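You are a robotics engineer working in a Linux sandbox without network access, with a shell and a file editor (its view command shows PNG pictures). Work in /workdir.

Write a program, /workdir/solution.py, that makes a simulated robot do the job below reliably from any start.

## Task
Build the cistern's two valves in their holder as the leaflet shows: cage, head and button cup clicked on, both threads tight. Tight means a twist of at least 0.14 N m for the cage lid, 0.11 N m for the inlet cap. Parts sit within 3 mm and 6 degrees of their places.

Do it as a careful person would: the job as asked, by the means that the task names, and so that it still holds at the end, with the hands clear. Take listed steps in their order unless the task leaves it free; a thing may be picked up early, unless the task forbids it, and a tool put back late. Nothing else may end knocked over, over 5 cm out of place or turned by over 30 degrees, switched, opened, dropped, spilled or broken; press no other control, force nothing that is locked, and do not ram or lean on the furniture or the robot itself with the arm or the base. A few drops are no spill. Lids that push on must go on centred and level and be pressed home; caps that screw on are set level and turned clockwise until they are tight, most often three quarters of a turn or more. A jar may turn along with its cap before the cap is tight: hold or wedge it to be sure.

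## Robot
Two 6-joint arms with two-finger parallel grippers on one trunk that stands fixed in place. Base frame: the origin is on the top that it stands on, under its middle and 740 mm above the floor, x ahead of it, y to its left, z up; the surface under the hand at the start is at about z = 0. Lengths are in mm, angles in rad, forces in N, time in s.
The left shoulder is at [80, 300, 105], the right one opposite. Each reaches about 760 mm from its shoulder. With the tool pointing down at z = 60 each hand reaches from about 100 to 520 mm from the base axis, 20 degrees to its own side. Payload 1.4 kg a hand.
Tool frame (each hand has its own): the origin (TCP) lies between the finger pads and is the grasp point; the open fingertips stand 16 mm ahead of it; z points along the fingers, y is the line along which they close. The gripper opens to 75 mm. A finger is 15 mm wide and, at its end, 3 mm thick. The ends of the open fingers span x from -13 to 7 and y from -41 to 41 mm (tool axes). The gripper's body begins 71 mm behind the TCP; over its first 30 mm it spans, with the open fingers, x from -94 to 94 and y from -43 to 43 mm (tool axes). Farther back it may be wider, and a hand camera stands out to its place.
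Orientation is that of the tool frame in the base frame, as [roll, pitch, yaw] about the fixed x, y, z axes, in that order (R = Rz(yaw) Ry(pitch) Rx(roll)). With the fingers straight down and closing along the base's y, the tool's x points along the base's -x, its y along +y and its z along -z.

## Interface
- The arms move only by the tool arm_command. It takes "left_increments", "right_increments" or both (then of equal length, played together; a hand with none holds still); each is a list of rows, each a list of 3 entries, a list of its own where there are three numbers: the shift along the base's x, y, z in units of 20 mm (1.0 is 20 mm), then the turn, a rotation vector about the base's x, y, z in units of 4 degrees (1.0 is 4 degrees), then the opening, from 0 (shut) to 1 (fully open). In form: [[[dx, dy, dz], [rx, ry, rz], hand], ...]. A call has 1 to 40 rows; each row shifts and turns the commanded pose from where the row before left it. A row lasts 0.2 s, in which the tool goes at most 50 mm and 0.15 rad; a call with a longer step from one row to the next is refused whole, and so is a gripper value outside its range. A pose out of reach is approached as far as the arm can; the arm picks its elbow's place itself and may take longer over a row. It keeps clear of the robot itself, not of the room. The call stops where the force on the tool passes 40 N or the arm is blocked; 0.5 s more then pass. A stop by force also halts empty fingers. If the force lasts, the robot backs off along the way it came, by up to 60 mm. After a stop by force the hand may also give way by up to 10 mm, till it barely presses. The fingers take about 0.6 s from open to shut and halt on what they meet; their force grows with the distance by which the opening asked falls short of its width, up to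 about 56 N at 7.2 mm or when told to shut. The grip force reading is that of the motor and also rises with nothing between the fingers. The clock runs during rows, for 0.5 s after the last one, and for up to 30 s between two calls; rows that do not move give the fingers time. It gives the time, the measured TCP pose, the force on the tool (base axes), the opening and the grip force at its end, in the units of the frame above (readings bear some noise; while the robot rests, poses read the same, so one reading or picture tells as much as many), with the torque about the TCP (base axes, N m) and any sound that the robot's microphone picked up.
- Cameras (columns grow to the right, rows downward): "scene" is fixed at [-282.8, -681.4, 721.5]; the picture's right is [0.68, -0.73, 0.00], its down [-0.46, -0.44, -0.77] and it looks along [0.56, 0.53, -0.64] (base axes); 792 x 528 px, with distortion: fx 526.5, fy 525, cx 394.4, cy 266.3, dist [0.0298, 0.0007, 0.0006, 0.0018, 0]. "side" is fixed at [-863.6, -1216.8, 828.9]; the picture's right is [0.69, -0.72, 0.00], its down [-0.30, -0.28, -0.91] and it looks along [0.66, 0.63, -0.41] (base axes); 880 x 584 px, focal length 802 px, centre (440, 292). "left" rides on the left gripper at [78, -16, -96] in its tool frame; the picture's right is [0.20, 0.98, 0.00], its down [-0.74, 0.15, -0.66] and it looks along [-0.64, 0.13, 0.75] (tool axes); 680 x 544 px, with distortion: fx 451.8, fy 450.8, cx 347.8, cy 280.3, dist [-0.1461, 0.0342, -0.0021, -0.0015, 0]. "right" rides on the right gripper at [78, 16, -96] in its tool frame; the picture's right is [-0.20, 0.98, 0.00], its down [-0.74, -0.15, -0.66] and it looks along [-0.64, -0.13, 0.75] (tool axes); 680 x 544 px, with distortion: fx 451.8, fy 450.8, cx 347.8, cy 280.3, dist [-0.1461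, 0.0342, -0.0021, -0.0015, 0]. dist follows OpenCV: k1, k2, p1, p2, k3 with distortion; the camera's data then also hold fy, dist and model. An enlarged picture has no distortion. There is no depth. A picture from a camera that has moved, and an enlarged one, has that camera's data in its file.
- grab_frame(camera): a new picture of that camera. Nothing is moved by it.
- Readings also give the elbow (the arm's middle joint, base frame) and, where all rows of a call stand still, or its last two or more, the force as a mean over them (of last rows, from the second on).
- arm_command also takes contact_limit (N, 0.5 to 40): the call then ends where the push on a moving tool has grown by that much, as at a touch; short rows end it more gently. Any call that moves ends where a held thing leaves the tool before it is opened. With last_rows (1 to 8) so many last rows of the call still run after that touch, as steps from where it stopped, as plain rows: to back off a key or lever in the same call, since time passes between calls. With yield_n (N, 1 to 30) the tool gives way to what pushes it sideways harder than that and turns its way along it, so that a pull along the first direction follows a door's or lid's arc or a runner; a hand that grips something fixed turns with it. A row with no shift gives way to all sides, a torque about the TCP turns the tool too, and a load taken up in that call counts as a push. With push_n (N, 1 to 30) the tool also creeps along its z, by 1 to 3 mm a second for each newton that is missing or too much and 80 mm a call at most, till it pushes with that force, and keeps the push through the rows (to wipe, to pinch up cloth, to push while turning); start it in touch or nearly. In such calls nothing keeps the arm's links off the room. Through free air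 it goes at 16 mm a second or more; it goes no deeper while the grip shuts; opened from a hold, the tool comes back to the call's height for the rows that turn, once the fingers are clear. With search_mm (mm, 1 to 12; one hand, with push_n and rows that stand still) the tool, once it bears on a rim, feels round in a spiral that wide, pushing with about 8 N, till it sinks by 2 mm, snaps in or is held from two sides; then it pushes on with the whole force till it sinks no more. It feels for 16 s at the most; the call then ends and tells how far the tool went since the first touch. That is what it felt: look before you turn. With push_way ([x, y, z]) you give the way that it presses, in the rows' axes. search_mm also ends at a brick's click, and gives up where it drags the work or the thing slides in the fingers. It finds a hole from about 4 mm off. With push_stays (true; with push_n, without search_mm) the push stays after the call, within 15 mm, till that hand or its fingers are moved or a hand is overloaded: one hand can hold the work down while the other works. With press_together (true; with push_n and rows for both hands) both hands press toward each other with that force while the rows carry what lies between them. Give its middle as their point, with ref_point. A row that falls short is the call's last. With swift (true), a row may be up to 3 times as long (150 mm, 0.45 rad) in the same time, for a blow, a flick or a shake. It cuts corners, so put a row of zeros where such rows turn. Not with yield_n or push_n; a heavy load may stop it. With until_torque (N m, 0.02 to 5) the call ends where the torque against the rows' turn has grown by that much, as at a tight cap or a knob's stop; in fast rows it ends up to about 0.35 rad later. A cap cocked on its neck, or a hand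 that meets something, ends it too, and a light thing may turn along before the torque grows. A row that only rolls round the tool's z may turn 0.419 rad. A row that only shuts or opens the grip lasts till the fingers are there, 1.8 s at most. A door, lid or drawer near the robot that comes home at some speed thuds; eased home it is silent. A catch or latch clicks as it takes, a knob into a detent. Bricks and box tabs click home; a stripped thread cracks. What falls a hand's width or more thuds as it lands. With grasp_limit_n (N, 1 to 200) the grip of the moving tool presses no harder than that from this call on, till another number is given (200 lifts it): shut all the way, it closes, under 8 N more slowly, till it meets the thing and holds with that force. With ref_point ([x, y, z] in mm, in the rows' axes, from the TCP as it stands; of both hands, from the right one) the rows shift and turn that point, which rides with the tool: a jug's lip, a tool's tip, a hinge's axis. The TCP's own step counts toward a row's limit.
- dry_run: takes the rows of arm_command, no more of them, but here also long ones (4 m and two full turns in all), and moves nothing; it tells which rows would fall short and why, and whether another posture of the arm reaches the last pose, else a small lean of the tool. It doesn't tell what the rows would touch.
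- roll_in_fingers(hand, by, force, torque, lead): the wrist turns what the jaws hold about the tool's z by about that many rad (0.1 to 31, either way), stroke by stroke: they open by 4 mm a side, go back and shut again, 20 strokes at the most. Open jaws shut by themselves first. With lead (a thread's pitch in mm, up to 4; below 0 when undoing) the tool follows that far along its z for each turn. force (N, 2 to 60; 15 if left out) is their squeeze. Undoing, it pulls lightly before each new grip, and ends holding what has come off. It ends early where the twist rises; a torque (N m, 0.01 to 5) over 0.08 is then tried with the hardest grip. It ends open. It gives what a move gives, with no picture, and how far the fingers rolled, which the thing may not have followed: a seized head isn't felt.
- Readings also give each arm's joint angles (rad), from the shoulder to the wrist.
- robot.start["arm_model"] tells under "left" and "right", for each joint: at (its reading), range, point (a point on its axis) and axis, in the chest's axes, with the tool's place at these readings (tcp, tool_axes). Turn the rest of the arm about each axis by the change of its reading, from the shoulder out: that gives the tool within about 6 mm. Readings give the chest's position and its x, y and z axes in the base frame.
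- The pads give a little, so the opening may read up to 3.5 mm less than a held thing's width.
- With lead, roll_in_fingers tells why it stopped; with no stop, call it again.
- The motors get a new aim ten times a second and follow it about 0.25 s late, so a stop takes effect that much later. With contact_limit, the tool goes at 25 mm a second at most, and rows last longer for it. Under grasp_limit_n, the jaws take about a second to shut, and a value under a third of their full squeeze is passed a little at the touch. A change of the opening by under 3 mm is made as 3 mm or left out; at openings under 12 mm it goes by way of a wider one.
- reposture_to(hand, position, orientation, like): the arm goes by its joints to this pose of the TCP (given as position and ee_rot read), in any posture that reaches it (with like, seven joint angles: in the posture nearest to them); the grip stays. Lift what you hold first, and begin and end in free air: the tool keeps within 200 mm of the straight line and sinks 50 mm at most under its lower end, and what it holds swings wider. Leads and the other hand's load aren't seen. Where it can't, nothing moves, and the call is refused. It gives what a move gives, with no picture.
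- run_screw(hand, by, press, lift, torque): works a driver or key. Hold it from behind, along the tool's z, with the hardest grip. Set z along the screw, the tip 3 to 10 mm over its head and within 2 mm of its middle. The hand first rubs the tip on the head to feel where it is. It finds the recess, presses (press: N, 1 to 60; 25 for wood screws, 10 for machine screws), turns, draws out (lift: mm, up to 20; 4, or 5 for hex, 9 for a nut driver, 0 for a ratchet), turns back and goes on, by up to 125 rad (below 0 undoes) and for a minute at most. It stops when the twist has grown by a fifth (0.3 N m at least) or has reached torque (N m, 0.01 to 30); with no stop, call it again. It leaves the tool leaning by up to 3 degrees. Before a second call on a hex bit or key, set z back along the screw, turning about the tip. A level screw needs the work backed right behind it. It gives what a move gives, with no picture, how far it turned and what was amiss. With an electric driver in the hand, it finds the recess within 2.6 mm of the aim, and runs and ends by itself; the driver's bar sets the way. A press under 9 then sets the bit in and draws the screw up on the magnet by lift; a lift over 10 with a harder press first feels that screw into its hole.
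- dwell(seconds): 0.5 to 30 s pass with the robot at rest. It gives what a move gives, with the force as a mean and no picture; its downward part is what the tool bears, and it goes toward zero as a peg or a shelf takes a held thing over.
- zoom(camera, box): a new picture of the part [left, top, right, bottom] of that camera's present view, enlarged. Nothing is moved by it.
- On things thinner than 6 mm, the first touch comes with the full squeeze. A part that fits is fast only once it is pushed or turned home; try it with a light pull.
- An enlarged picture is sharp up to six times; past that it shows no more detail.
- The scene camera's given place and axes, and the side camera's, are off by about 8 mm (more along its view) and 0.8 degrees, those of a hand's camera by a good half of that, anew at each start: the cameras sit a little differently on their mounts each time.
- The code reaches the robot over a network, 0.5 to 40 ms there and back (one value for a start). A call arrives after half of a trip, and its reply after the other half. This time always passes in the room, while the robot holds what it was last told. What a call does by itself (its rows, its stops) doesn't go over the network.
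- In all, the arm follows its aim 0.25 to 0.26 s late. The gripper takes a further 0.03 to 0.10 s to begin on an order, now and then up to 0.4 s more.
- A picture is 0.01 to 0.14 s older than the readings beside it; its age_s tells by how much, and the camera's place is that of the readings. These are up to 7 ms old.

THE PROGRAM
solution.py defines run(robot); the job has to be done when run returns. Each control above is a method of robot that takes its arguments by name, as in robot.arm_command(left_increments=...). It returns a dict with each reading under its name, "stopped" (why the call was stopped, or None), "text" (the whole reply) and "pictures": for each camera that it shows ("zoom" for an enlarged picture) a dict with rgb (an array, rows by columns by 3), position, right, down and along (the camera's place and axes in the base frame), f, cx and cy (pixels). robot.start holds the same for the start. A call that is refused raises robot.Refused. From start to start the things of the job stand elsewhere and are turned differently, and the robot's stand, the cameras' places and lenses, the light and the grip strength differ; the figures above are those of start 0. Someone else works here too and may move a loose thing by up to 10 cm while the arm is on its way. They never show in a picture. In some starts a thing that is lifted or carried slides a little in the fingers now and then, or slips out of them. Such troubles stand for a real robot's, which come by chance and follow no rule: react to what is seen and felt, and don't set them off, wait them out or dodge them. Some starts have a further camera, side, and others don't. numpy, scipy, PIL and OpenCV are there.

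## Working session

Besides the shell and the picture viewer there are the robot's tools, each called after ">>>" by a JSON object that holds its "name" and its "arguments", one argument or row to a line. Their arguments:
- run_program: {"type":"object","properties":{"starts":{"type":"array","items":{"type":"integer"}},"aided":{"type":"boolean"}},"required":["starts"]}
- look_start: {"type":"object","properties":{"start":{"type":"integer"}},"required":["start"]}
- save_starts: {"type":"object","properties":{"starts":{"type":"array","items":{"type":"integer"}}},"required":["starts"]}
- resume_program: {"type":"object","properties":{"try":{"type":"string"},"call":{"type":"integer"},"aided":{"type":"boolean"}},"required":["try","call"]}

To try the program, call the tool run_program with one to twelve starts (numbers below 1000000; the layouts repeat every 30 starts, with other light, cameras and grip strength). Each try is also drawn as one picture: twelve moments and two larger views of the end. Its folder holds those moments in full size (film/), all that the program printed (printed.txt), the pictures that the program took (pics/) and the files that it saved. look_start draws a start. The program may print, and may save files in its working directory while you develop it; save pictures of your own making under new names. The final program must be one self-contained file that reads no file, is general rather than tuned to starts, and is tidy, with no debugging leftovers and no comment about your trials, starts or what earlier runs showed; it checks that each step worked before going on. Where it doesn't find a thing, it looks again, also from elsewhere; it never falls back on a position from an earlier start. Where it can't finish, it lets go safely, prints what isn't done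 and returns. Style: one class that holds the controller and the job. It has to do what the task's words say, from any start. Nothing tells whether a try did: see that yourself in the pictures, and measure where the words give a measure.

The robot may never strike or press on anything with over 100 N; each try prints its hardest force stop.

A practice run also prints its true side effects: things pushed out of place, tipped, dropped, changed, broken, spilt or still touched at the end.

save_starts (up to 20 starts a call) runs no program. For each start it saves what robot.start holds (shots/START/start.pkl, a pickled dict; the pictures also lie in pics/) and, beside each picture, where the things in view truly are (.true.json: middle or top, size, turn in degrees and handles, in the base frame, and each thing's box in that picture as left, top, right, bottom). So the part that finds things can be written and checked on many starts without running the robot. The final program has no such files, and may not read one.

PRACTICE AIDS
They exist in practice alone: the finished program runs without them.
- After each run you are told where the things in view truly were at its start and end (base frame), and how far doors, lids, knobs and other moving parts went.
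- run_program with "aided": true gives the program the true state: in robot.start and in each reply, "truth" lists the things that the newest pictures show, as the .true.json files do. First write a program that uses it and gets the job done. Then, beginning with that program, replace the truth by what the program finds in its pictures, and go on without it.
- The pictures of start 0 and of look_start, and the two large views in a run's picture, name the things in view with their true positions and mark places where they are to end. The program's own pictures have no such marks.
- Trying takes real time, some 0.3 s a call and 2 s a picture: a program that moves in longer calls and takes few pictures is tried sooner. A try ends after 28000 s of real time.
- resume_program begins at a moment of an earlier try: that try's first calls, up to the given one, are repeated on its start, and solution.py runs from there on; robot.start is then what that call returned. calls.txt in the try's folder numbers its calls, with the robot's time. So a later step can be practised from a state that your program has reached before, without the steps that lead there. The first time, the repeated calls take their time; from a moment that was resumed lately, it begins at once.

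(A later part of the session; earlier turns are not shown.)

```bash
cd /workdir; cat src/1_base.py
```

```text
"""Builds the cistern's inlet valve and flush valve in their holder.

The hand cameras fit shape models to everything on the table. The same sightings calibrate the arms, whose
readings are a few degrees off. Each part is then picked up, measured in the fingers, set on its place and
checked, in the leaflet's order. Lengths are in mm, angles in rad and poses are 4 x 4 matrices.
"""
from functools import lru_cache
from types import SimpleNamespace
from typing import NamedTuple

import cv2
import numpy as np
from scipy import sparse
from scipy.sparse.linalg import spsolve
from scipy.spatial.transform import Rotation

cv2.setNumThreads(1)

# ---------------------------------------------------------------- the robot

HANDS = ('left', 'right')
ARM_BASE = {'left': (60, 300, 0), 'right': (60, -300, 0)}
UPPER_ARM, FOREARM, ELBOW_BEND, WRIST, HAND_LENGTH, TCP_OFFSET = 264, 252.24, .2402, 74, 166.3, 44
JOINT_MIN = np.array([-2.58, -1.535, .3, -1.535, -1.535, -2.059])
JOINT_MAX = np.array([2.58, 2.059, 3.054, 1.535, 1.535, 2.059])
# Expected size of an arm's errors: joint offsets, tilt and shift of its base and of its tool, sag of 4 joints.
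ARM_ERRORS = np.array([.025] * 6 + [.02, .02, 5, 5, 5] + [.006, .006, 2, 2, 2] + [.001, .001, .006, .006])
PLAY = np.array([.003] * 3 + [.6] * 3)      # what remains of the tool's pose error once these are known
STIFFNESS = np.array([80, 80, 80, 10, 10, 10])   # of the joints, N m / rad
FRICTION = np.array([.002, .003, .0035, .003, .003, .0035])     # how far a moving joint trails its aim
FULL_OPENING = 75
# Cross sections of a finger: z, front x, back x, and the inner and outer y beyond half the opening.
FINGER = np.array([[14.35, 4.94, -5.77, 0, 2.92], [.85, 4.98, -18.2, .04, 5.25], [-13.4, 5.33, -31, .9, 7.7],
                   [-50.5, 5.13, -66.8, 3.55, 23.45], [-57.3, 3.8, -95, 3.24, 24.45]])
BODY_ROW = 470                              # below this row a hand camera sees its own gripper

# ---------------------------------------------------------------- the things


def sleeve(inner, outer, height, chamfer, lead=1.5):
    """The half cross section of a ring that is alike at both ends."""
    foot = [(inner, lead), (inner + lead, 0), (outer - chamfer, 0), (outer, chamfer)]
    return foot + [(r, height - z) for r, z in foot[::-1]]


# Round parts: colour and half cross section (radius, height), standing the way they are built in.
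PARTS = {
    'large gasket': ('black', sleeve(21, 28, 11, 1.2)),
    'small gasket': ('black', sleeve(12, 20, 10, 1.2)),
    'inlet riser': ('grey', [(0, 22), (11.6, 22), (11.6, 32.6), (20, 32.6), (20, 38), (13.2, 38), (13.2, 87.8),
                             (10.5, 87.8), (10.5, 190), (8.5, 192), (0, 192)]),
    'valve seat': ('white', [(0, 22), (20.3, 22), (20.3, 33.3), (28, 33.3), (28, 40.2), (23.4, 40.2), (23.4, 49.5),
                             (22, 51), (5.1, 51), (5.1, 151), (3.1, 153), (0, 153)]),
    'height ring': ('red', [(12.2, 0), (16.9, 0), (16.9, 14), (12.2, 14), (10.9, 12.7), (10.9, 1.3)]),
    'flush seal': ('red', [(5.6, 1.1), (6.7, 0), (21, 0), (21, 3.8), (9.3, 3.8), (9.3, 16), (6.4, 16), (5.6, 15.2)]),
    'lift tube': ('grey', [(5.5, 1.3), (6.8, 0), (17, 0), (17, 3.6), (11, 3.6), (11, 84.7), (9.7, 86), (6.3, 86),
                           (5.5, 85.2)]),
    'inlet float': ('blue', sleeve(11.3, 27, 48, 2.5, 1.8)),
    'flush float': ('yellow', sleeve(11.6, 21.5, 36, 1.5)),
    'inlet head': ('white', [(0, 19), (11, 19), (11, 1.3), (12.3, 0), (16, 0), (16, 20), (21, 20), (21, 26), (18, 26),
                             (18, 37), (17, 38), (14.8, 38), (14.8, 25), (0, 25)]),
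    'valve cage': ('white', [(24.1, 1.4), (25.5, 0), (28, 0), (28, 106), (24, 106), (24, 119), (23, 120), (20, 120),
                             (20, 104), (24.1, 104)]),
    'inlet diaphragm': ('orange', [(0, 0), (12.4, 0), (13.4, 1), (13.4, 4.2), (6, 4.2), (6, 25.6), (4.9, 26.7),
                                   (0, 26.7)]),
    'inlet cap': ('grey', [(0, 27), (7, 27), (7, 12.8), (18.5, 12.8), (18.5, 1.2), (19.7, 0), (22.5, 0), (22.5, 15),
                           (11, 15), (11, 28.6), (9.6, 30), (0, 30)]),
    'cage lid': ('blue', [(9, 12.6), (24.5, 12.6), (24.5, 1), (25.5, 0), (28, 0), (28, 15.5), (13, 15.5), (13, 26.8),
                          (11.8, 28), (9, 28)]),
    'button cup': ('chrome', [(0, 13), (13.5, 13), (13.5, 1.2), (14.7, 0), (16.8, 0), (16.8, 14), (25, 14), (25, 27),
                              (22.8, 27), (21.6, 25.8), (21.6, 15.1), (0, 15.1)]),
    'full flush ring': ('chrome', sleeve(9.4, 21, 22, 1.3, 1.3)),
    'half flush stud': ('green', [(0, 0), (7.5, 0), (8.9, 1.4), (8.9, 29.6), (7.5, 31), (0, 31)]),
}
PEGS = {'inlet riser': 7.7, 'valve seat': 12.9}     # half side of the square peg under the part
PEG_LENGTH = 22
SOFT = ('flush seal', 'inlet diaphragm')            # squashed by the fingers
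GASKETS = ('large gasket', 'small gasket')          # soft rings, taken by their wall
HOLDER_TOP = 40
FLUSH, INLET = 68, -68                              # the sockets along the holder, whose x axis points to the leaflet
BLOCKS = {'flush block': (14, 218), 'inlet block': (8.5, -213)}     # half side of the socket, y beside the holder
LEAFLET_WIDTH, LEAFLET_HEIGHT, LEAFLET_LEAN = 425, 305, .54


class Step(NamedTuple):
    on: str             # what the part goes on
    seat: float         # the height of its foot there, once it is home
    entry: float        # the height at which the two first meet
    joint: str
    holds: tuple        # the heights at which the fingers may take it
    force: float        # their squeeze
    y: float = 0


# The leaflet's steps in their order.
STEPS = {
    'large gasket': Step('holder', HOLDER_TOP, 43, 'laid', (7.8,), 10, FLUSH),
    'small gasket': Step('holder', HOLDER_TOP, 43, 'laid', (7.5,), 10, INLET),
    'inlet riser': Step('holder', 18, 50, 'peg', (70, 100, 120, 140, 160), 40, INLET),
    'valve seat': Step('holder', 18, 51, 'peg', (100, 85, 115, 70, 130), 40, FLUSH),
    'height ring': Step('inlet riser', 87.8, 192, 'slid', (8,), 20),
    'flush seal': Step('valve seat', 51, 153, 'slid', (11,), 5),
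    'lift tube': Step('valve seat', 67, 153, 'slid', (45, 60, 72), 25),
    'inlet float': Step('inlet riser', 101.8, 192, 'slid', (28, 38), 20),
    'flush float': Step('lift tube', 3.6, 86, 'slid', (20, 28), 20),
    'inlet head': Step('inlet riser', 173, 192, 'click', (23, 33.5), 45),
    'valve cage': Step('valve seat', 40.2, 153, 'click', (75, 90, 60), 45),
    'inlet diaphragm': Step('inlet head', 25, 38, 'laid', (21,), 5),
    'inlet cap': Step('inlet head', 26, 51.7, 'thread', (8, 22.5), 20),
    'cage lid': Step('valve cage', 107, 120, 'thread', (8, 22.5), 20),
    'button cup': Step('cage lid', 15.5, 28, 'click', (19,), 45),
    'full flush ring': Step('button cup', 15.1, 27, 'laid', (19, 11), 20),
    'half flush stud': Step('full flush ring', 0, 22, 'laid', (28, 16), 15),
}

# Hues as log(red / green) and log(blue / green), both taken relative to the table.
HUES = {'table': (0, 0), 'plain': (.28, -.01), 'wood': (.52, -.36), 'red': (1.28, -.01), 'orange': (.84, -.86),
        'yellow': (.46, -1.28), 'green': (-.5, -.5), 'blue': (-.35, .47)}
TABLE_HUE = (-.29, -.04, 4.7)
BRIGHTNESS = {'black': (-9, -.3), 'grey': (-1.05, .7), 'white': (-.6, 9), 'chrome': (-9, 9)}
SURE, FOUND, TRACKED = .72, .6, .5           # the quality of a fit beyond doubt, of a new thing's and of a known one's
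# How far a thing may be from the pose that it is noted at: turns and shifts about x, y and z.
STANDING = (.003, .003, 10, 100, 100, .2)
LOOSE = (.2, .2, 10, 100, 100, 10)
BUILT_IN = (.06, .06, .1, 2, 2, 2)
SETTLED = (.008, .008, .03, .8, .8, .5)
IN_HAND = (.012, .05, .08, 2, .5, 2)        # y along the fingers' closing line, z along the part

# ---------------------------------------------------------------- poses


def shift(x, y=None, z=None):
    """Translation by (x, y, z), or by an array of such vectors."""
    p = np.asarray(x, float) if y is None else np.stack(np.broadcast_arrays(x, y, z), -1)
    pose = np.tile(np.eye(4), p.shape[:-1] + (1, 1))
    pose[..., :3, 3] = p
    return pose


def turn(axis, angle):
    """Rotation about 'x', 'y' or 'z' by an angle or an array of angles."""
    i, j = {'x': (1, 2), 'y': (2, 0), 'z': (0, 1)}[axis]
    pose = np.tile(np.eye(4), np.shape(angle) + (1, 1))
    pose[..., i, i] = pose[..., j, j] = np.cos(angle)
    pose[..., j, i] = np.sin(angle)
    pose[..., i, j] = -pose[..., j, i]
    return pose


def twist(e):
    """Pose from a rotation vector and a shift."""
    e = np.asarray(e, float)
    pose = shift(e[..., 3:])
    pose[..., :3, :3] = Rotation.from_rotvec(e[..., :3].reshape(-1, 3)).as_matrix().reshape(e.shape[:-1] + (3, 3))
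    return pose


def change(a, b):
    """Turn and shift, in base axes, that take pose a to pose b."""
    spin = b[..., :3, :3] @ np.swapaxes(a[..., :3, :3], -1, -2)
    spin = Rotation.from_matrix(spin.reshape(-1, 3, 3)).as_rotvec().reshape(spin.shape[:-1])
    return np.concatenate([spin, b[..., :3, 3] - a[..., :3, 3]], -1)


def changed(pose, e):
    """The pose after a turn about its own origin and a shift, both in base axes."""
    out = twist(e) @ pose
    out[..., :3, 3] = pose[..., :3, 3] + np.asarray(e)[..., 3:]
    return out


def unspun(pose, like):
    """The pose turned about its own z axis to be as like the other as it can."""
    d = inverse(like) @ pose
    return pose @ turn('z', np.arctan2(d[..., 0, 1] - d[..., 1, 0], d[..., 0, 0] + d[..., 1, 1]))


def inverse(pose):
    return np.linalg.inv(pose)


def apply(pose, points):
    points = np.asarray(points, float)
    if points.ndim == 1:
        return pose[..., :3, :3] @ points + pose[..., :3, 3]
    return points @ np.swapaxes(pose[..., :3, :3], -1, -2) + pose[..., None, :3, 3]


def adjoint(pose):
    """Carries a small twist from the frame 'pose' into the frame that 'pose' is given in."""
    out = np.zeros(pose.shape[:-2] + (6, 6))
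    out[..., :3, :3] = out[..., 3:, 3:] = pose[..., :3, :3]
    out[..., 3:, :3] = np.cross(pose[..., :3, 3:], pose[..., :3, :3], axis=-2)
    return out


def norm(v):
    return np.linalg.norm(v, axis=-1)


def unit(v):
    return v / (norm(v)[..., None] + 1e-12)


def wrap(angle, period=2 * np.pi):
    return (angle + period / 2) % period - period / 2


def leaning(azimuth, tilt):
    """Tool pointing down, its fingers leaning by tilt towards the azimuth (camera on the low side)."""
    return turn('z', azimuth) @ turn('y', np.pi - np.asarray(tilt))


# ---------------------------------------------------------------- arm kinematics

def other_hand(hand):
    return HANDS[1 - HANDS.index(hand)]


def links(hand, q):
    """Frames at the shoulder, elbow, two wrist joints and the tool for joint angles q."""
    q = np.moveaxis(q, -1, 0)
    shoulder = shift(ARM_BASE[hand]) @ turn('z', q[0]) @ shift(20, 0, 105) @ turn('y', q[1])
    elbow = shoulder @ shift(0, 0, UPPER_ARM) @ turn('y', q[2] - ELBOW_BEND)
    pitch = elbow @ shift(0, 0, FOREARM) @ turn('y', q[3] + ELBOW_BEND)
    yaw = pitch @ shift(0, 0, WRIST) @ turn('x', q[4])
    return shoulder, elbow, pitch, yaw, yaw @ turn('z', q[5]) @ shift(TCP_OFFSET, 0, HAND_LENGTH)


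def forward(hand, q):
    return links(hand, q)[-1]


def joints(hand, pose):
    """Joint angles for tool poses; poses out of reach give a straight elbow, which is out of range."""
    x, y, z = np.moveaxis(apply(pose, (-TCP_OFFSET, 0, -HAND_LENGTH)) - ARM_BASE[hand], -1, 0)
    base = np.arctan2(y, x)
    m = turn('z', -base) @ pose
    pitch = np.arctan2(m[..., 0, 2], m[..., 2, 2]) % (2 * np.pi)
    out, up = np.hypot(x, y) - 20 - WRIST * np.sin(pitch), z - 105 - WRIST * np.cos(pitch)
    bend = np.arccos(np.clip((out ** 2 + up ** 2 - UPPER_ARM ** 2 - FOREARM ** 2) / (2 * UPPER_ARM * FOREARM), -1, 1))
    lift = np.arctan2(out, up) - np.arctan2(FOREARM * np.sin(bend), UPPER_ARM + FOREARM * np.cos(bend))
    return np.stack([base, lift, bend + ELBOW_BEND, pitch - lift - bend - ELBOW_BEND,
                     -np.arcsin(np.clip(m[..., 1, 2], -1, 1)), np.arctan2(m[..., 1, 0], m[..., 1, 1])], -1)


def joint_margin(q):
    return np.minimum(q - JOINT_MIN, JOINT_MAX - q).min(-1)


def joint_errors(q, errors):
    """How far the joints truly are from their readings: an offset, and sag under the weight they carry."""
    upper, fore, pitch = q[..., 1], q[..., 1] + q[..., 2] - ELBOW_BEND, q[..., 1:4].sum(-1)
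    wrist = np.sin(pitch) * (.9 + .57 * np.cos(q[..., 4]))
    elbow = wrist + 4.85 * np.sin(fore)
    zero = 0 * wrist
    load = np.stack([zero, elbow + 8.25 * np.sin(upper), elbow, wrist, .57 * np.cos(pitch) * np.sin(q[..., 4]), zero], -1)
    return errors[..., :6] + load * errors[..., [16, 16, 17, 18, 19, 19]]


def mount_errors(hand, errors):
    """Where the arm's base and its tool truly are, relative to where they should be."""
    def pose(e):
        return twist(np.insert(e, 2, 0, axis=-1))
    return shift(ARM_BASE[hand]) @ pose(errors[..., 6:11]) @ inverse(shift(ARM_BASE[hand])), pose(errors[..., 11:16])


def true_links(hand, q, errors):
    base, tool = mount_errors(hand, errors)
    *frames, last = links(hand, q + joint_errors(q, errors))
    return [base @ frame for frame in (*frames, last @ tool)]


def true_pose(hand, q, errors):
    return true_links(hand, q, errors)[-1]


def bend(hand, q, force, point=(0, 0, 0)):
    """How far the joints' aims must pass q for that point of the tool to press with the force."""
    nudged = forward(hand, q[..., None, :] + 1e-3 * np.eye(6))
    return (apply(nudged, point) - apply(forward(hand, q), point)[..., None, :]) @ force / STIFFNESS


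def true_joints(hand, pose, errors):
    """The joint readings at which the tool truly is at the pose."""
    base, tool = mount_errors(hand, errors)
    q = joints(hand, inverse(base) @ pose @ inverse(tool))
    return q - joint_errors(q - errors[:6], errors)
```

```bash
cd /workdir; cat src/2_shapes.py
```

```text
# ---------------------------------------------------------------- shape models

def circle(radius, z, y=0):
    angle = np.linspace(0, 2 * np.pi, int(radius * 4) + 8, endpoint=False)
    c, s = np.cos(angle), np.sin(angle)
    return np.c_[radius * c, radius * s + y, z + 0 * c, -s, c, 0 * c]


def line(a, b, trim=0):
    a, b = np.array(a, float), np.array(b, float)
    way = unit(b - a)
    along = np.arange(trim + .75, norm(b - a) - trim, 1.5)[:, None]
    return np.c_[a + way * along, way + 0 * along]


def rectangle(half_x, half_y, z, y=0, trim=1):
    corners = np.array([(half_x, half_y, 0), (-half_x, half_y, 0), (-half_x, -half_y, 0), (half_x, -half_y, 0)])
    return [line(a + (0, y, z), b + (0, y, z), trim) for a, b in zip(corners, np.roll(corners, 1, 0))]


@lru_cache(None)
def shape(name):
    """A thing as tubes (z0, z1, inner and outer radius), boxes (middle, half size) and edges (point, tangent)."""
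    tubes, boxes, edges, walls = [], [], [], []
    if name in PARTS:
        colour, profile = PARTS[name]
        sides = list(zip(profile, profile[1:] + profile[:1]))
        levels = sorted({z for _, z in profile})
        for z0, z1 in zip(levels, levels[1:]):
            radii = sorted(np.interp(z, *zip(*sorted([a[::-1], b[::-1]]))) for a, b in sides
                           if min(a[1], b[1]) <= z0 and max(a[1], b[1]) >= z1 for z in (z0, z1))
            tubes.append((z0, z1, radii[1], radii[-2]))
        edges = [circle(r, z) for r, z in profile if r]
        walls = [(a[0], z) for a, b in sides if a[0] == b[0] > 0 for z in np.arange(a[1] + .75, b[1], 1.5)]
        if name in PEGS:
            half = PEGS[name]
            boxes = [(0, 0, PEG_LENGTH / 2, half, half, PEG_LENGTH / 2)]
            edges += rectangle(half, half, 0)
            edges += [line((x, y, 0), (x, y, PEG_LENGTH)) for x in (-half, half) for y in (-half, half)]
        height, radius = levels[-1], max(r for r, _ in profile)
    elif name == 'holder':
        colour, height, radius = 'wood', HOLDER_TOP, 150
        boxes = [(0, 2.8, height / 2, 55, 135, height / 2)]
        edges = rectangle(55, 135, height, 2.8, 7) + rectangle(55, 135, 0, 2.8, 7)
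        for y, half, ring in ((FLUSH, 14, 29.3), (INLET, 8.5, 21.3)):
            edges += rectangle(half, half, height, y) + [circle(r, height + 2.9, y) for r in (ring, ring + 2.5)]
    elif name in BLOCKS:
        colour, height, radius = 'wood', 26, 50
        boxes = [(0, 0, 13, 35, 35, 13)]
        edges = rectangle(35, 35, 26, 0, 5) + rectangle(35, 35, 0, 0, 5) + rectangle(*[BLOCKS[name][0]] * 2, 26)
    else:
        colour, height, radius = 'white', LEAFLET_HEIGHT, LEAFLET_WIDTH / 2
        boxes = [(5, 0, height / 2, 5, radius, height / 2)]
        edges = [line((0, -radius, z), (0, radius, z)) for z in (0, height)]
    period = 0 if name in PARTS and name not in PEGS else 2 * np.pi if name == 'holder' else np.pi / 2
    return SimpleNamespace(colour=colour, height=height, radius=radius, period=period, edges=np.vstack(edges),
                           tubes=np.reshape(tubes, (-1, 4)), boxes=np.reshape(boxes, (-1, 6)),
                           walls=np.reshape(walls, (-1, 2)), middle=np.array([0, 0, height / 2]))


def blocks_rays(name, start, end, shrink):
    """Which of the segments from start to end (in the thing's frame) pass through it."""
    model = shape(name)
    start, way = start[:, None], (end - start)[:, None] + 1e-9
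    hit = np.zeros(len(start), bool)
    if len(model.tubes):
        z0, z1, inner, outer = model.tubes.T
        a, b = (z0 - start[..., 2]) / way[..., 2], (z1 - start[..., 2]) / way[..., 2]
        enter, leave = np.maximum(np.minimum(a, b), 0), np.minimum(np.maximum(a, b), 1)
        ww, sw, ss = ((u[..., :2] * v[..., :2]).sum(-1) for u, v in ((way, way), (start, way), (start, start)))
        near, first, last = (ss + t * (2 * sw + t * ww) for t in (np.clip(-sw / ww, enter, leave), enter, leave))
        hit |= ((enter < leave) & (near < (outer - shrink) ** 2)
                & (np.maximum(first, last) > (inner + shrink * (inner > 0)) ** 2)).any(1)
    if len(model.boxes):
        middle, half = (model.boxes[:, :3] - start) / way, (model.boxes[:, 3:] - shrink) / abs(way)
        hit |= (np.maximum((middle - half).max(-1), 0) < np.minimum((middle + half).min(-1), 1)).any(1)
    return hit


def outline(name, eye, every=1):
    """Visible edge points seen from the eye, their normals across the view, and which of them are on the
    silhouette (there the normal points outward)."""
    model = shape(name)
    edges = [model.edges[::every]]
    radius, z = model.walls[::every].T
    seen = radius < np.hypot(eye[0], eye[1])
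    for side in (-1, 1):
        angle = np.arctan2(eye[1], eye[0]) + side * np.arccos(radius[seen] / np.hypot(eye[0], eye[1]))
        edges.append(np.c_[radius[seen] * np.cos(angle), radius[seen] * np.sin(angle), z[seen],
                           np.tile([0, 0, 1], (seen.sum(), 1))])
    edges = np.vstack(edges)
    sight = unit(eye - edges[:, :3])
    seen = ~blocks_rays(name, edges[:, :3] + .8 * sight, eye, .3)
    points, normals, sight = edges[seen, :3], unit(np.cross(edges[seen, 3:], sight[seen])), sight[seen]
    beside = points + np.reshape([-.5, .5, -1.8, 1.8], (4, 1, 1)) * normals
    solid = blocks_rays(name, np.vstack(beside - 400 * sight), np.vstack(beside + 400 * sight), 0).reshape(4, -1)
    rim = solid[0] != solid[1]
    keep = rim | solid.all(0)               # a crease right beside the silhouette cannot be told from it
    return points[keep], np.where(solid[1][:, None], -normals, normals)[keep], rim[keep]


@lru_cache(None)
def template(name, azimuth, polar):
    """Points just inside and just outside a thing's silhouette, for a direction of view given in degrees."""
    model = shape(name)
    sight = apply(turn('z', np.radians(azimuth)) @ turn('y', np.radians(polar)), (0, 0, 1))
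    points, normals, rim = outline(name, model.middle + (350 + model.radius) * sight)
    inside = points[~rim] if model.colour != 'wood' else points[rim] * (.5, .5, 1)
    gap = 5 if model.colour == 'wood' else 2.2
    inside, outside = np.vstack([points[rim] - gap * normals[rim], inside[::3]]), points[rim] + gap * normals[rim]
    if model.colour == 'chrome':            # its sides mirror the table
        inside = inside[inside[:, 2] > model.height - 5]
    return np.array([p[np.linspace(0, len(p) - 1, 32).astype(int)] for p in (inside, outside)]).reshape(-1, 3)


@lru_cache(None)
def rests(name):
    """A thing's poses at rest on a level face, its middle over the origin."""
    model = shape(name)
    poses = {'upright': np.eye(4)}
    if name in PARTS:
        rim = np.array([p for p in PARTS[name][1] + [(PEGS.get(name, 0), 0)] if p[0]], float)
        weight = (model.tubes[:, 1] - model.tubes[:, 0]) * (model.tubes[:, 3] ** 2 - model.tubes[:, 2] ** 2)
        centre = np.average(model.tubes[:, :2].mean(1), weights=weight)
        tilts = np.radians(np.arange(55, 126))
        drop = (rim[:, :1] * np.sin(tilts) - (rim[:, 1:] - centre) * np.cos(tilts)).max(0)
        lows = [i for i in range(1, len(tilts) - 1) if drop[i - 1] > drop[i] <= drop[i + 1]]
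        for label, tilt in [('upside down', np.pi)] * (name not in PEGS) + [('lying', tilts[i]) for i in
                                                                              sorted(lows, key=lambda i: drop[i])[:1]]:
            pose = turn('y', tilt) @ shift(-model.middle)
            poses[label] = shift(0, 0, -apply(pose, np.c_[rim[:, 0], 0 * rim[:, 0], rim[:, 1]])[:, 2].min()) @ pose
    return poses


# ---------------------------------------------------------------- pictures

@lru_cache(None)
def hue_tables():
    """For each hue, how well every pair of log ratios matches it; shine pales a colour, shade deepens it."""
    grid = np.stack(np.meshgrid(*[np.arange(-128, 128) / 64] * 2, indexing='ij'), -1)
    plain, match = np.array(HUES['plain']), {}
    for name, hue in HUES.items():
        way = hue - plain + 1e-6
        low, high = {'table': (.8, 1.6), 'wood': (.65, 1.5)}.get(name, (.55, 1.6))
        along = np.clip((grid - plain) @ way / (way @ way), low, high)
        match[name] = 1 / (.03 + norm(grid - plain - along[..., None] * way)) ** 4
    return {name: (m / sum(match.values())).astype(np.float32) for name, m in match.items()}


def make_view(picture, table):
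    """A picture freed of distortion, with its pixels' hues relative to the table's."""
    rgb, f, centre = picture['rgb'], picture['f'], np.array([picture['cx'], picture['cy']]) - .5
    if 'dist' in picture:
        lens = np.array([[f, 0, centre[0]], [0, picture['fy'], centre[1]], [0, 0, 1]])
        ideal = np.array([[f, 0, centre[0]], [0, f, centre[1]], [0, 0, 1]])
        maps = cv2.initUndistortRectifyMap(lens, np.array(picture['dist']), None, ideal, rgb.shape[1::-1], cv2.CV_32FC1)
        rgb = cv2.remap(rgb, *maps, cv2.INTER_CUBIC, borderMode=cv2.BORDER_REPLICATE)
    image = cv2.GaussianBlur(rgb.astype(np.float32), (0, 0), .8)
    tone = cv2.transform(np.log(image + 6), np.float32([[1, -1, 0], [0, -1, 1], [1 / 3] * 3]))
    sample = tone[::6, ::6].reshape(-1, 3)
    for reach in (.15, .08):
        alike = sample[(norm(sample[:, :2] - table[:2]) < reach) & (abs(sample[:, 2] - table[2]) < .8)]
        if len(alike) > 600:
            table = np.median(alike, 0)
    tone -= np.float32(table)
    tone[..., 0] += .11 * np.minimum(tone[..., 2], 0) ** 2 - .03 * np.minimum(tone[..., 2], 0)   # shade takes the table's tint
    cell = np.clip(tone[..., :2] * 64 + 128.5, 0, 255).astype(np.uint16)
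    u, _, v = np.linalg.svd(np.c_[picture['right'], picture['down'], picture['along']])
    pose = shift(picture['position'])
    pose[:3, :3] = u @ v
    return SimpleNamespace(image=image, f=f, centre=centre, pose=pose, table=table, colours={},
                           hue=cell[..., 0] * 256 + cell[..., 1], light=tone[..., 2].copy(),
                           fingers=np.zeros(rgb.shape[:2], bool), tool=None, arm=np.zeros((0, 4)))


def colour_map(view, colour):
    """For each pixel, how surely it has that colour."""
    if colour not in view.colours:
        match = hue_tables()['plain' if colour in BRIGHTNESS else colour].ravel()[view.hue]
        if colour in BRIGHTNESS:
            low, high = BRIGHTNESS[colour]
            match *= np.clip((view.light - low) / .2 + .5, .35, 1) * np.clip((high - view.light) / .2 + .5, 0, 1)
        view.colours[colour] = match
    return view.colours[colour]


def project(view, points):
    """Pixels of points given in the camera's frame."""
    return points[..., :2] / np.maximum(points[..., 2:], 1) * view.f + view.centre


def pixels_at(image, uv, outside):
    x, y = np.moveaxis((uv + .5).astype(np.int32), -1, 0)
    rows, columns = image.shape
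    within = (x > 2) & (y > 2) & (x < columns - 3) & (y < rows - 3)
    return np.where(within, image[y * within, x * within], outside)


def find_edges(view, uv, across, reach, colour=None, rim=None):
    """Distance along 'across' from each pixel to the likeliest edge within reach, and that edge's strength.
    On a silhouette, edges with the colour inside and not outside are preferred."""
    steps = np.arange(-reach - 1.5, reach + 1.6, .5)
    spots = (uv[:, None] + across[:, None] * steps[:, None]).astype(np.float32)
    along = (across[:, None, ::-1] * (1.5, -1.5)).astype(np.float32)
    strip = sum(cv2.remap(view.image, spots + k * along, None, cv2.INTER_LINEAR, borderMode=cv2.BORDER_REPLICATE)
                for k in (-1, 0, 1)) / 3
    slope, steps = norm(strip[:, 4:] - strip[:, :-4]) / 2, steps[3:-3]
    peak = (slope[:, 1:-1] >= slope[:, :-2]) & (slope[:, 1:-1] > slope[:, 2:])
    score = np.sqrt(slope[:, 1:-1]) * peak * np.exp(-(steps / reach) ** 2)
    if colour is not None:
        inner, outer = (pixels_at(colour_map(view, colour), spots[:, 3:-3] + k * across[:, None], .5) for k in (-2, 2))
        score *= np.where(rim[:, None], (.2 + inner) * (1.3 - outer), 1)
    best, rows = score.argmax(1), np.arange(len(uv))
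    a, b, c = (slope[rows, best + k] for k in range(3))
    found = score.max(1) > 0
    return (steps[best] + .25 * (a - c) / np.minimum(a - 2 * b + c, -1e-6)) * found, b * found


def edge_slopes(view, points, normals):
    """For edge points in the camera's frame: their pixels, the picture's direction across each edge, and how many
    pixels it moves that way for each mm that the point moves."""
    uv = project(view, points)
    normals = unit(normals - unit(points) * (normals * unit(points)).sum(1)[:, None])
    across = unit(normals[:, :2])
    return uv, across, np.c_[across, -(across * points[:, :2]).sum(1) / points[:, 2]] * view.f / points[:, 2:]


def finger_corners(opening):
    return np.array([[[(front, side * (opening / 2 + inner), z), (front, side * (opening / 2 + outer), z),
                       (back, side * (opening / 2 + outer), z), (back, side * (opening / 2 + inner), z)]
                      for z, front, back, inner, outer in FINGER] for side in (-1, 1)])


def finger_mask(view, tool, opening):
    """The pixels that the fingers cover; 'tool' is the tool's pose in the camera's frame."""
    mask = np.zeros(view.hue.shape, np.uint8)
    for finger in project(view, apply(tool, finger_corners(opening))):
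        for a, b in zip(finger, finger[1:]):
            cv2.fillConvexPoly(mask, np.int32(cv2.convexHull(np.float32(np.r_[a, b])) * 16), 1, shift=4)
    return mask


def fit_fingers(view, tool, opening):
    """Corrects the tool's pose in the camera's frame from the fingers' silhouettes; also gives their match."""
    edges = np.vstack([line(a, b) for finger in finger_corners(opening)
                       for a, b in [*zip(finger[:-1].reshape(-1, 3), finger[1:].reshape(-1, 3)),
                                    *zip(finger[0], np.roll(finger[0], 1, 0))]])
    dark = colour_map(view, 'chrome')

    def silhouette(pose):
        points = apply(pose, edges[:, :3])
        uv, across, slope = edge_slopes(view, points, np.cross(edges[:, 3:] @ pose[:3, :3].T, points))
        mask = finger_mask(view, pose, opening)
        out = pixels_at(mask, uv - 2 * across, 1) - pixels_at(mask, uv + 2 * across, 1).astype(float)
        keep = (out != 0) & (uv[:, 1] < BODY_ROW)
        return points[keep], uv[keep], (across * out[:, None])[keep], (slope * out[:, None])[keep]

    def refine(pose):
        for reach in (12, 9, 6, 4, 3, 2, 2):
            points, uv, across, slope = silhouette(pose)
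            offset, strength = find_edges(view, uv, across, reach)
            weight = np.minimum(strength / 10, 1) / (1 + (offset / (.3 * reach)) ** 2)
            jacobian, prior = np.c_[np.cross(points, slope), slope], np.array([3e5] * 3 + [1.] * 3)
            away = change(np.eye(4), pose @ inverse(tool))
            pose = twist(np.linalg.solve(jacobian.T * weight @ jacobian + np.diag(prior),
                                         jacobian.T * weight @ offset - prior * away)) @ pose
        return pose, np.mean((abs(offset) < .7) & (strength > 3))

    def align(pose):
        points, uv, across, _ = (a[::3] for a in silhouette(pose))
        moves = np.mgrid[-12:12.1:.6, -12:12.1:.6].reshape(2, -1).T
        moved = uv + moves[:, None] * view.f / points[:, 2:]
        score = (pixels_at(dark, moved - 4 * across, 0) - pixels_at(dark, moved + 4 * across, 0)).mean(1)
        return shift(*moves[score.argmax()], 0) @ pose

    return max((refine(align(shift(0, 0, z) @ tool)) for z in range(-20, 21, 4)), key=lambda fit: fit[1])


def behind_spheres(eyes, points, spheres):
    """For each eye and point: is one of the spheres (middle, radius) between them?"""
    sight, middles = points - eyes[..., None, :], spheres[:, :3] - eyes[..., None, :]
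    along = unit(sight) @ np.swapaxes(middles, -1, -2)
    return ((along > 0) & (along < norm(sight)[..., None])
            & (norm(middles)[..., None, :] ** 2 - along ** 2 < (spheres[:, 3] + 1.5) ** 2)).any(-1)


def hidden(view, points, others):
    """Which points (base frame) lie outside the picture, or behind the fingers, the other arm or other things."""
    uv = project(view, apply(inverse(view.pose), points))
    fingers = pixels_at(view.fingers.view(np.uint8), uv, 2)
    out = (fingers == 2) | (fingers == 1) & (apply(inverse(view.tool), points)[:, 0] < FINGER[0, 1] + 1)
    eye = view.pose[:3, 3]
    start = points + 1.5 * unit(eye - points)
    for other in others:
        back = inverse(other.pose)
        out |= blocks_rays(other.name, apply(back, start), apply(back, eye), -.3)
    return out | behind_spheres(eye, points, view.arm)


def in_line(view, name, pose, things):
    """The things that may stand between the camera and that thing."""
    def cone(n, p):
        way = apply(p, shape(n).middle) - view.pose[:3, 3]
        size = np.hypot(shape(n).radius, shape(n).height / 2)
        return unit(way), np.arcsin(min(1, size / norm(way))), norm(way), size
    way, spread, far, size = cone(name, pose)
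    cones = [(thing, *cone(thing.name, thing.pose)) for thing in things if thing.name != name]
    return [t for t, w, s, f, z in cones if np.arccos(min(1, w @ way)) < spread + s and f - z < far + size]


def fit_shape(view, name, pose, frame, sigma, others, slack=2.5, squash=np.eye(4)):
    """Fits a thing's edges to the picture, from a pose that is right to within the slack. The thing may leave that
    pose by about sigma: turns and shifts along the axes of 'frame'. Gives the pose, how well it matches and what the
    picture alone tells about it, or None where too little of it shows."""
    model, camera, prior, e = shape(name), inverse(view.pose) @ squash, pose, np.zeros(6)
    others = in_line(view, name, pose, others)
    pixel = norm(apply(camera @ pose, model.middle)) / view.f
    stiffness, colour = 1 / np.square(sigma), model.colour if model.colour != 'chrome' else None
    for i, r in enumerate(r for r in (25, 18, 13, 9, 6, 4, 3, 2, 2) if r <= max(9, 1.2 * slack / pixel)):
        if i % 2 == 0:
            points, normals, rim = outline(name, apply(inverse(pose), view.pose[:3, 3]), int(2.5 * pixel + .5) or 1)
            seen = ~hidden(view, apply(pose, points), others)
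            share = seen.mean() if len(seen) else 0
            points, normals, rim = points[seen], normals[seen], rim[seen]
            if rim.sum() < 12:
                return None
        relative = camera @ pose
        uv, across, slope = edge_slopes(view, apply(relative, points), normals @ relative[:3, :3].T)
        offset, strength = find_edges(view, uv, across, r, colour, rim)
        weight = np.minimum(strength / 10, 1) ** 2 / (1 + (offset / (.45 * r)) ** 2) ** 2
        weight *= np.where(rim | (r < 4.5) | (colour is None), 1, .2)
        slope = slope @ relative[:3, :3]
        jacobian = np.c_[np.cross(points, slope), slope]
        information, pull = jacobian.T * weight @ jacobian, jacobian.T * weight @ offset
        carry, measured = adjoint(inverse(pose) @ frame), pose
        e = e + np.linalg.solve(carry.T @ information @ carry / r + np.diag(stiffness), carry.T @ pull / r - stiffness * e)
        pose = frame @ twist(e) @ inverse(frame) @ prior
    sharp = np.minimum(strength / 4, 1) * np.exp(-(offset / max(1.3, .45 / pixel)) ** 2)
    inner, outer = (pixels_at(colour_map(view, model.colour), uv + k * across / pixel, .5) for k in (-1.5, 1.5))
    filled = inner[points[:, 2] > model.height - 3] if model.colour == 'chrome' else inner[rim]
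    around = pixels_at(colour_map(view, 'table'), uv + 3 * across / pixel, .5)
    return SimpleNamespace(name=name, pose=pose, share=share, strain=norm(e / sigma), uv=uv, free=around[rim].mean(),
                           rim=sharp[rim].mean(), creases=sharp[~rim].sum() / max(1, (~rim).sum()),
                           filled=filled.sum() / max(1, len(filled)), spilled=outer[rim].mean(),
                           relative=inverse(view.pose) @ measured, information=information, pull=pull)


def rank_poses(view, name, poses, match):
    """How well each pose's silhouette covers the matching pixels; unknown pixels are NaN in 'match'."""
    model, eye = shape(name), view.pose[:3, 3]
    sight = unit(((eye - apply(poses, model.middle))[:, None] @ poses[:, :3, :3])[:, 0])
    azimuth, polar = np.arctan2(sight[:, 1], sight[:, 0]), np.arccos(sight[:, 2])
    if name in PARTS:
        poses, azimuth = poses @ turn('z', azimuth), 0 * azimuth
    keys, index = np.unique(np.rint(np.degrees(azimuth) / 30 % 12) * 100 + np.degrees(polar) // 8, return_inverse=True)
    templates = np.float32([template(name, key // 100 * 30, key % 100 * 8 + 4) for key in keys])
    relative, scores = np.float32(inverse(view.pose) @ poses), []
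    for i in range(0, len(poses), 2000):
        batch = relative[i:i + 2000]
        points = templates[index[i:i + 2000]] @ np.swapaxes(batch[:, :3, :3], 1, 2) + batch[:, None, :3, 3]
        values = pixels_at(match, project(view, points), np.nan).reshape(len(batch), 2, -1)
        known = (values == values).sum(2)
        mean = np.nansum(values, 2) / (known + 3)
        scores.append((mean[:, 0] - mean[:, 1]) * (known.min(1) >= 13))
    return np.concatenate(scores)
```

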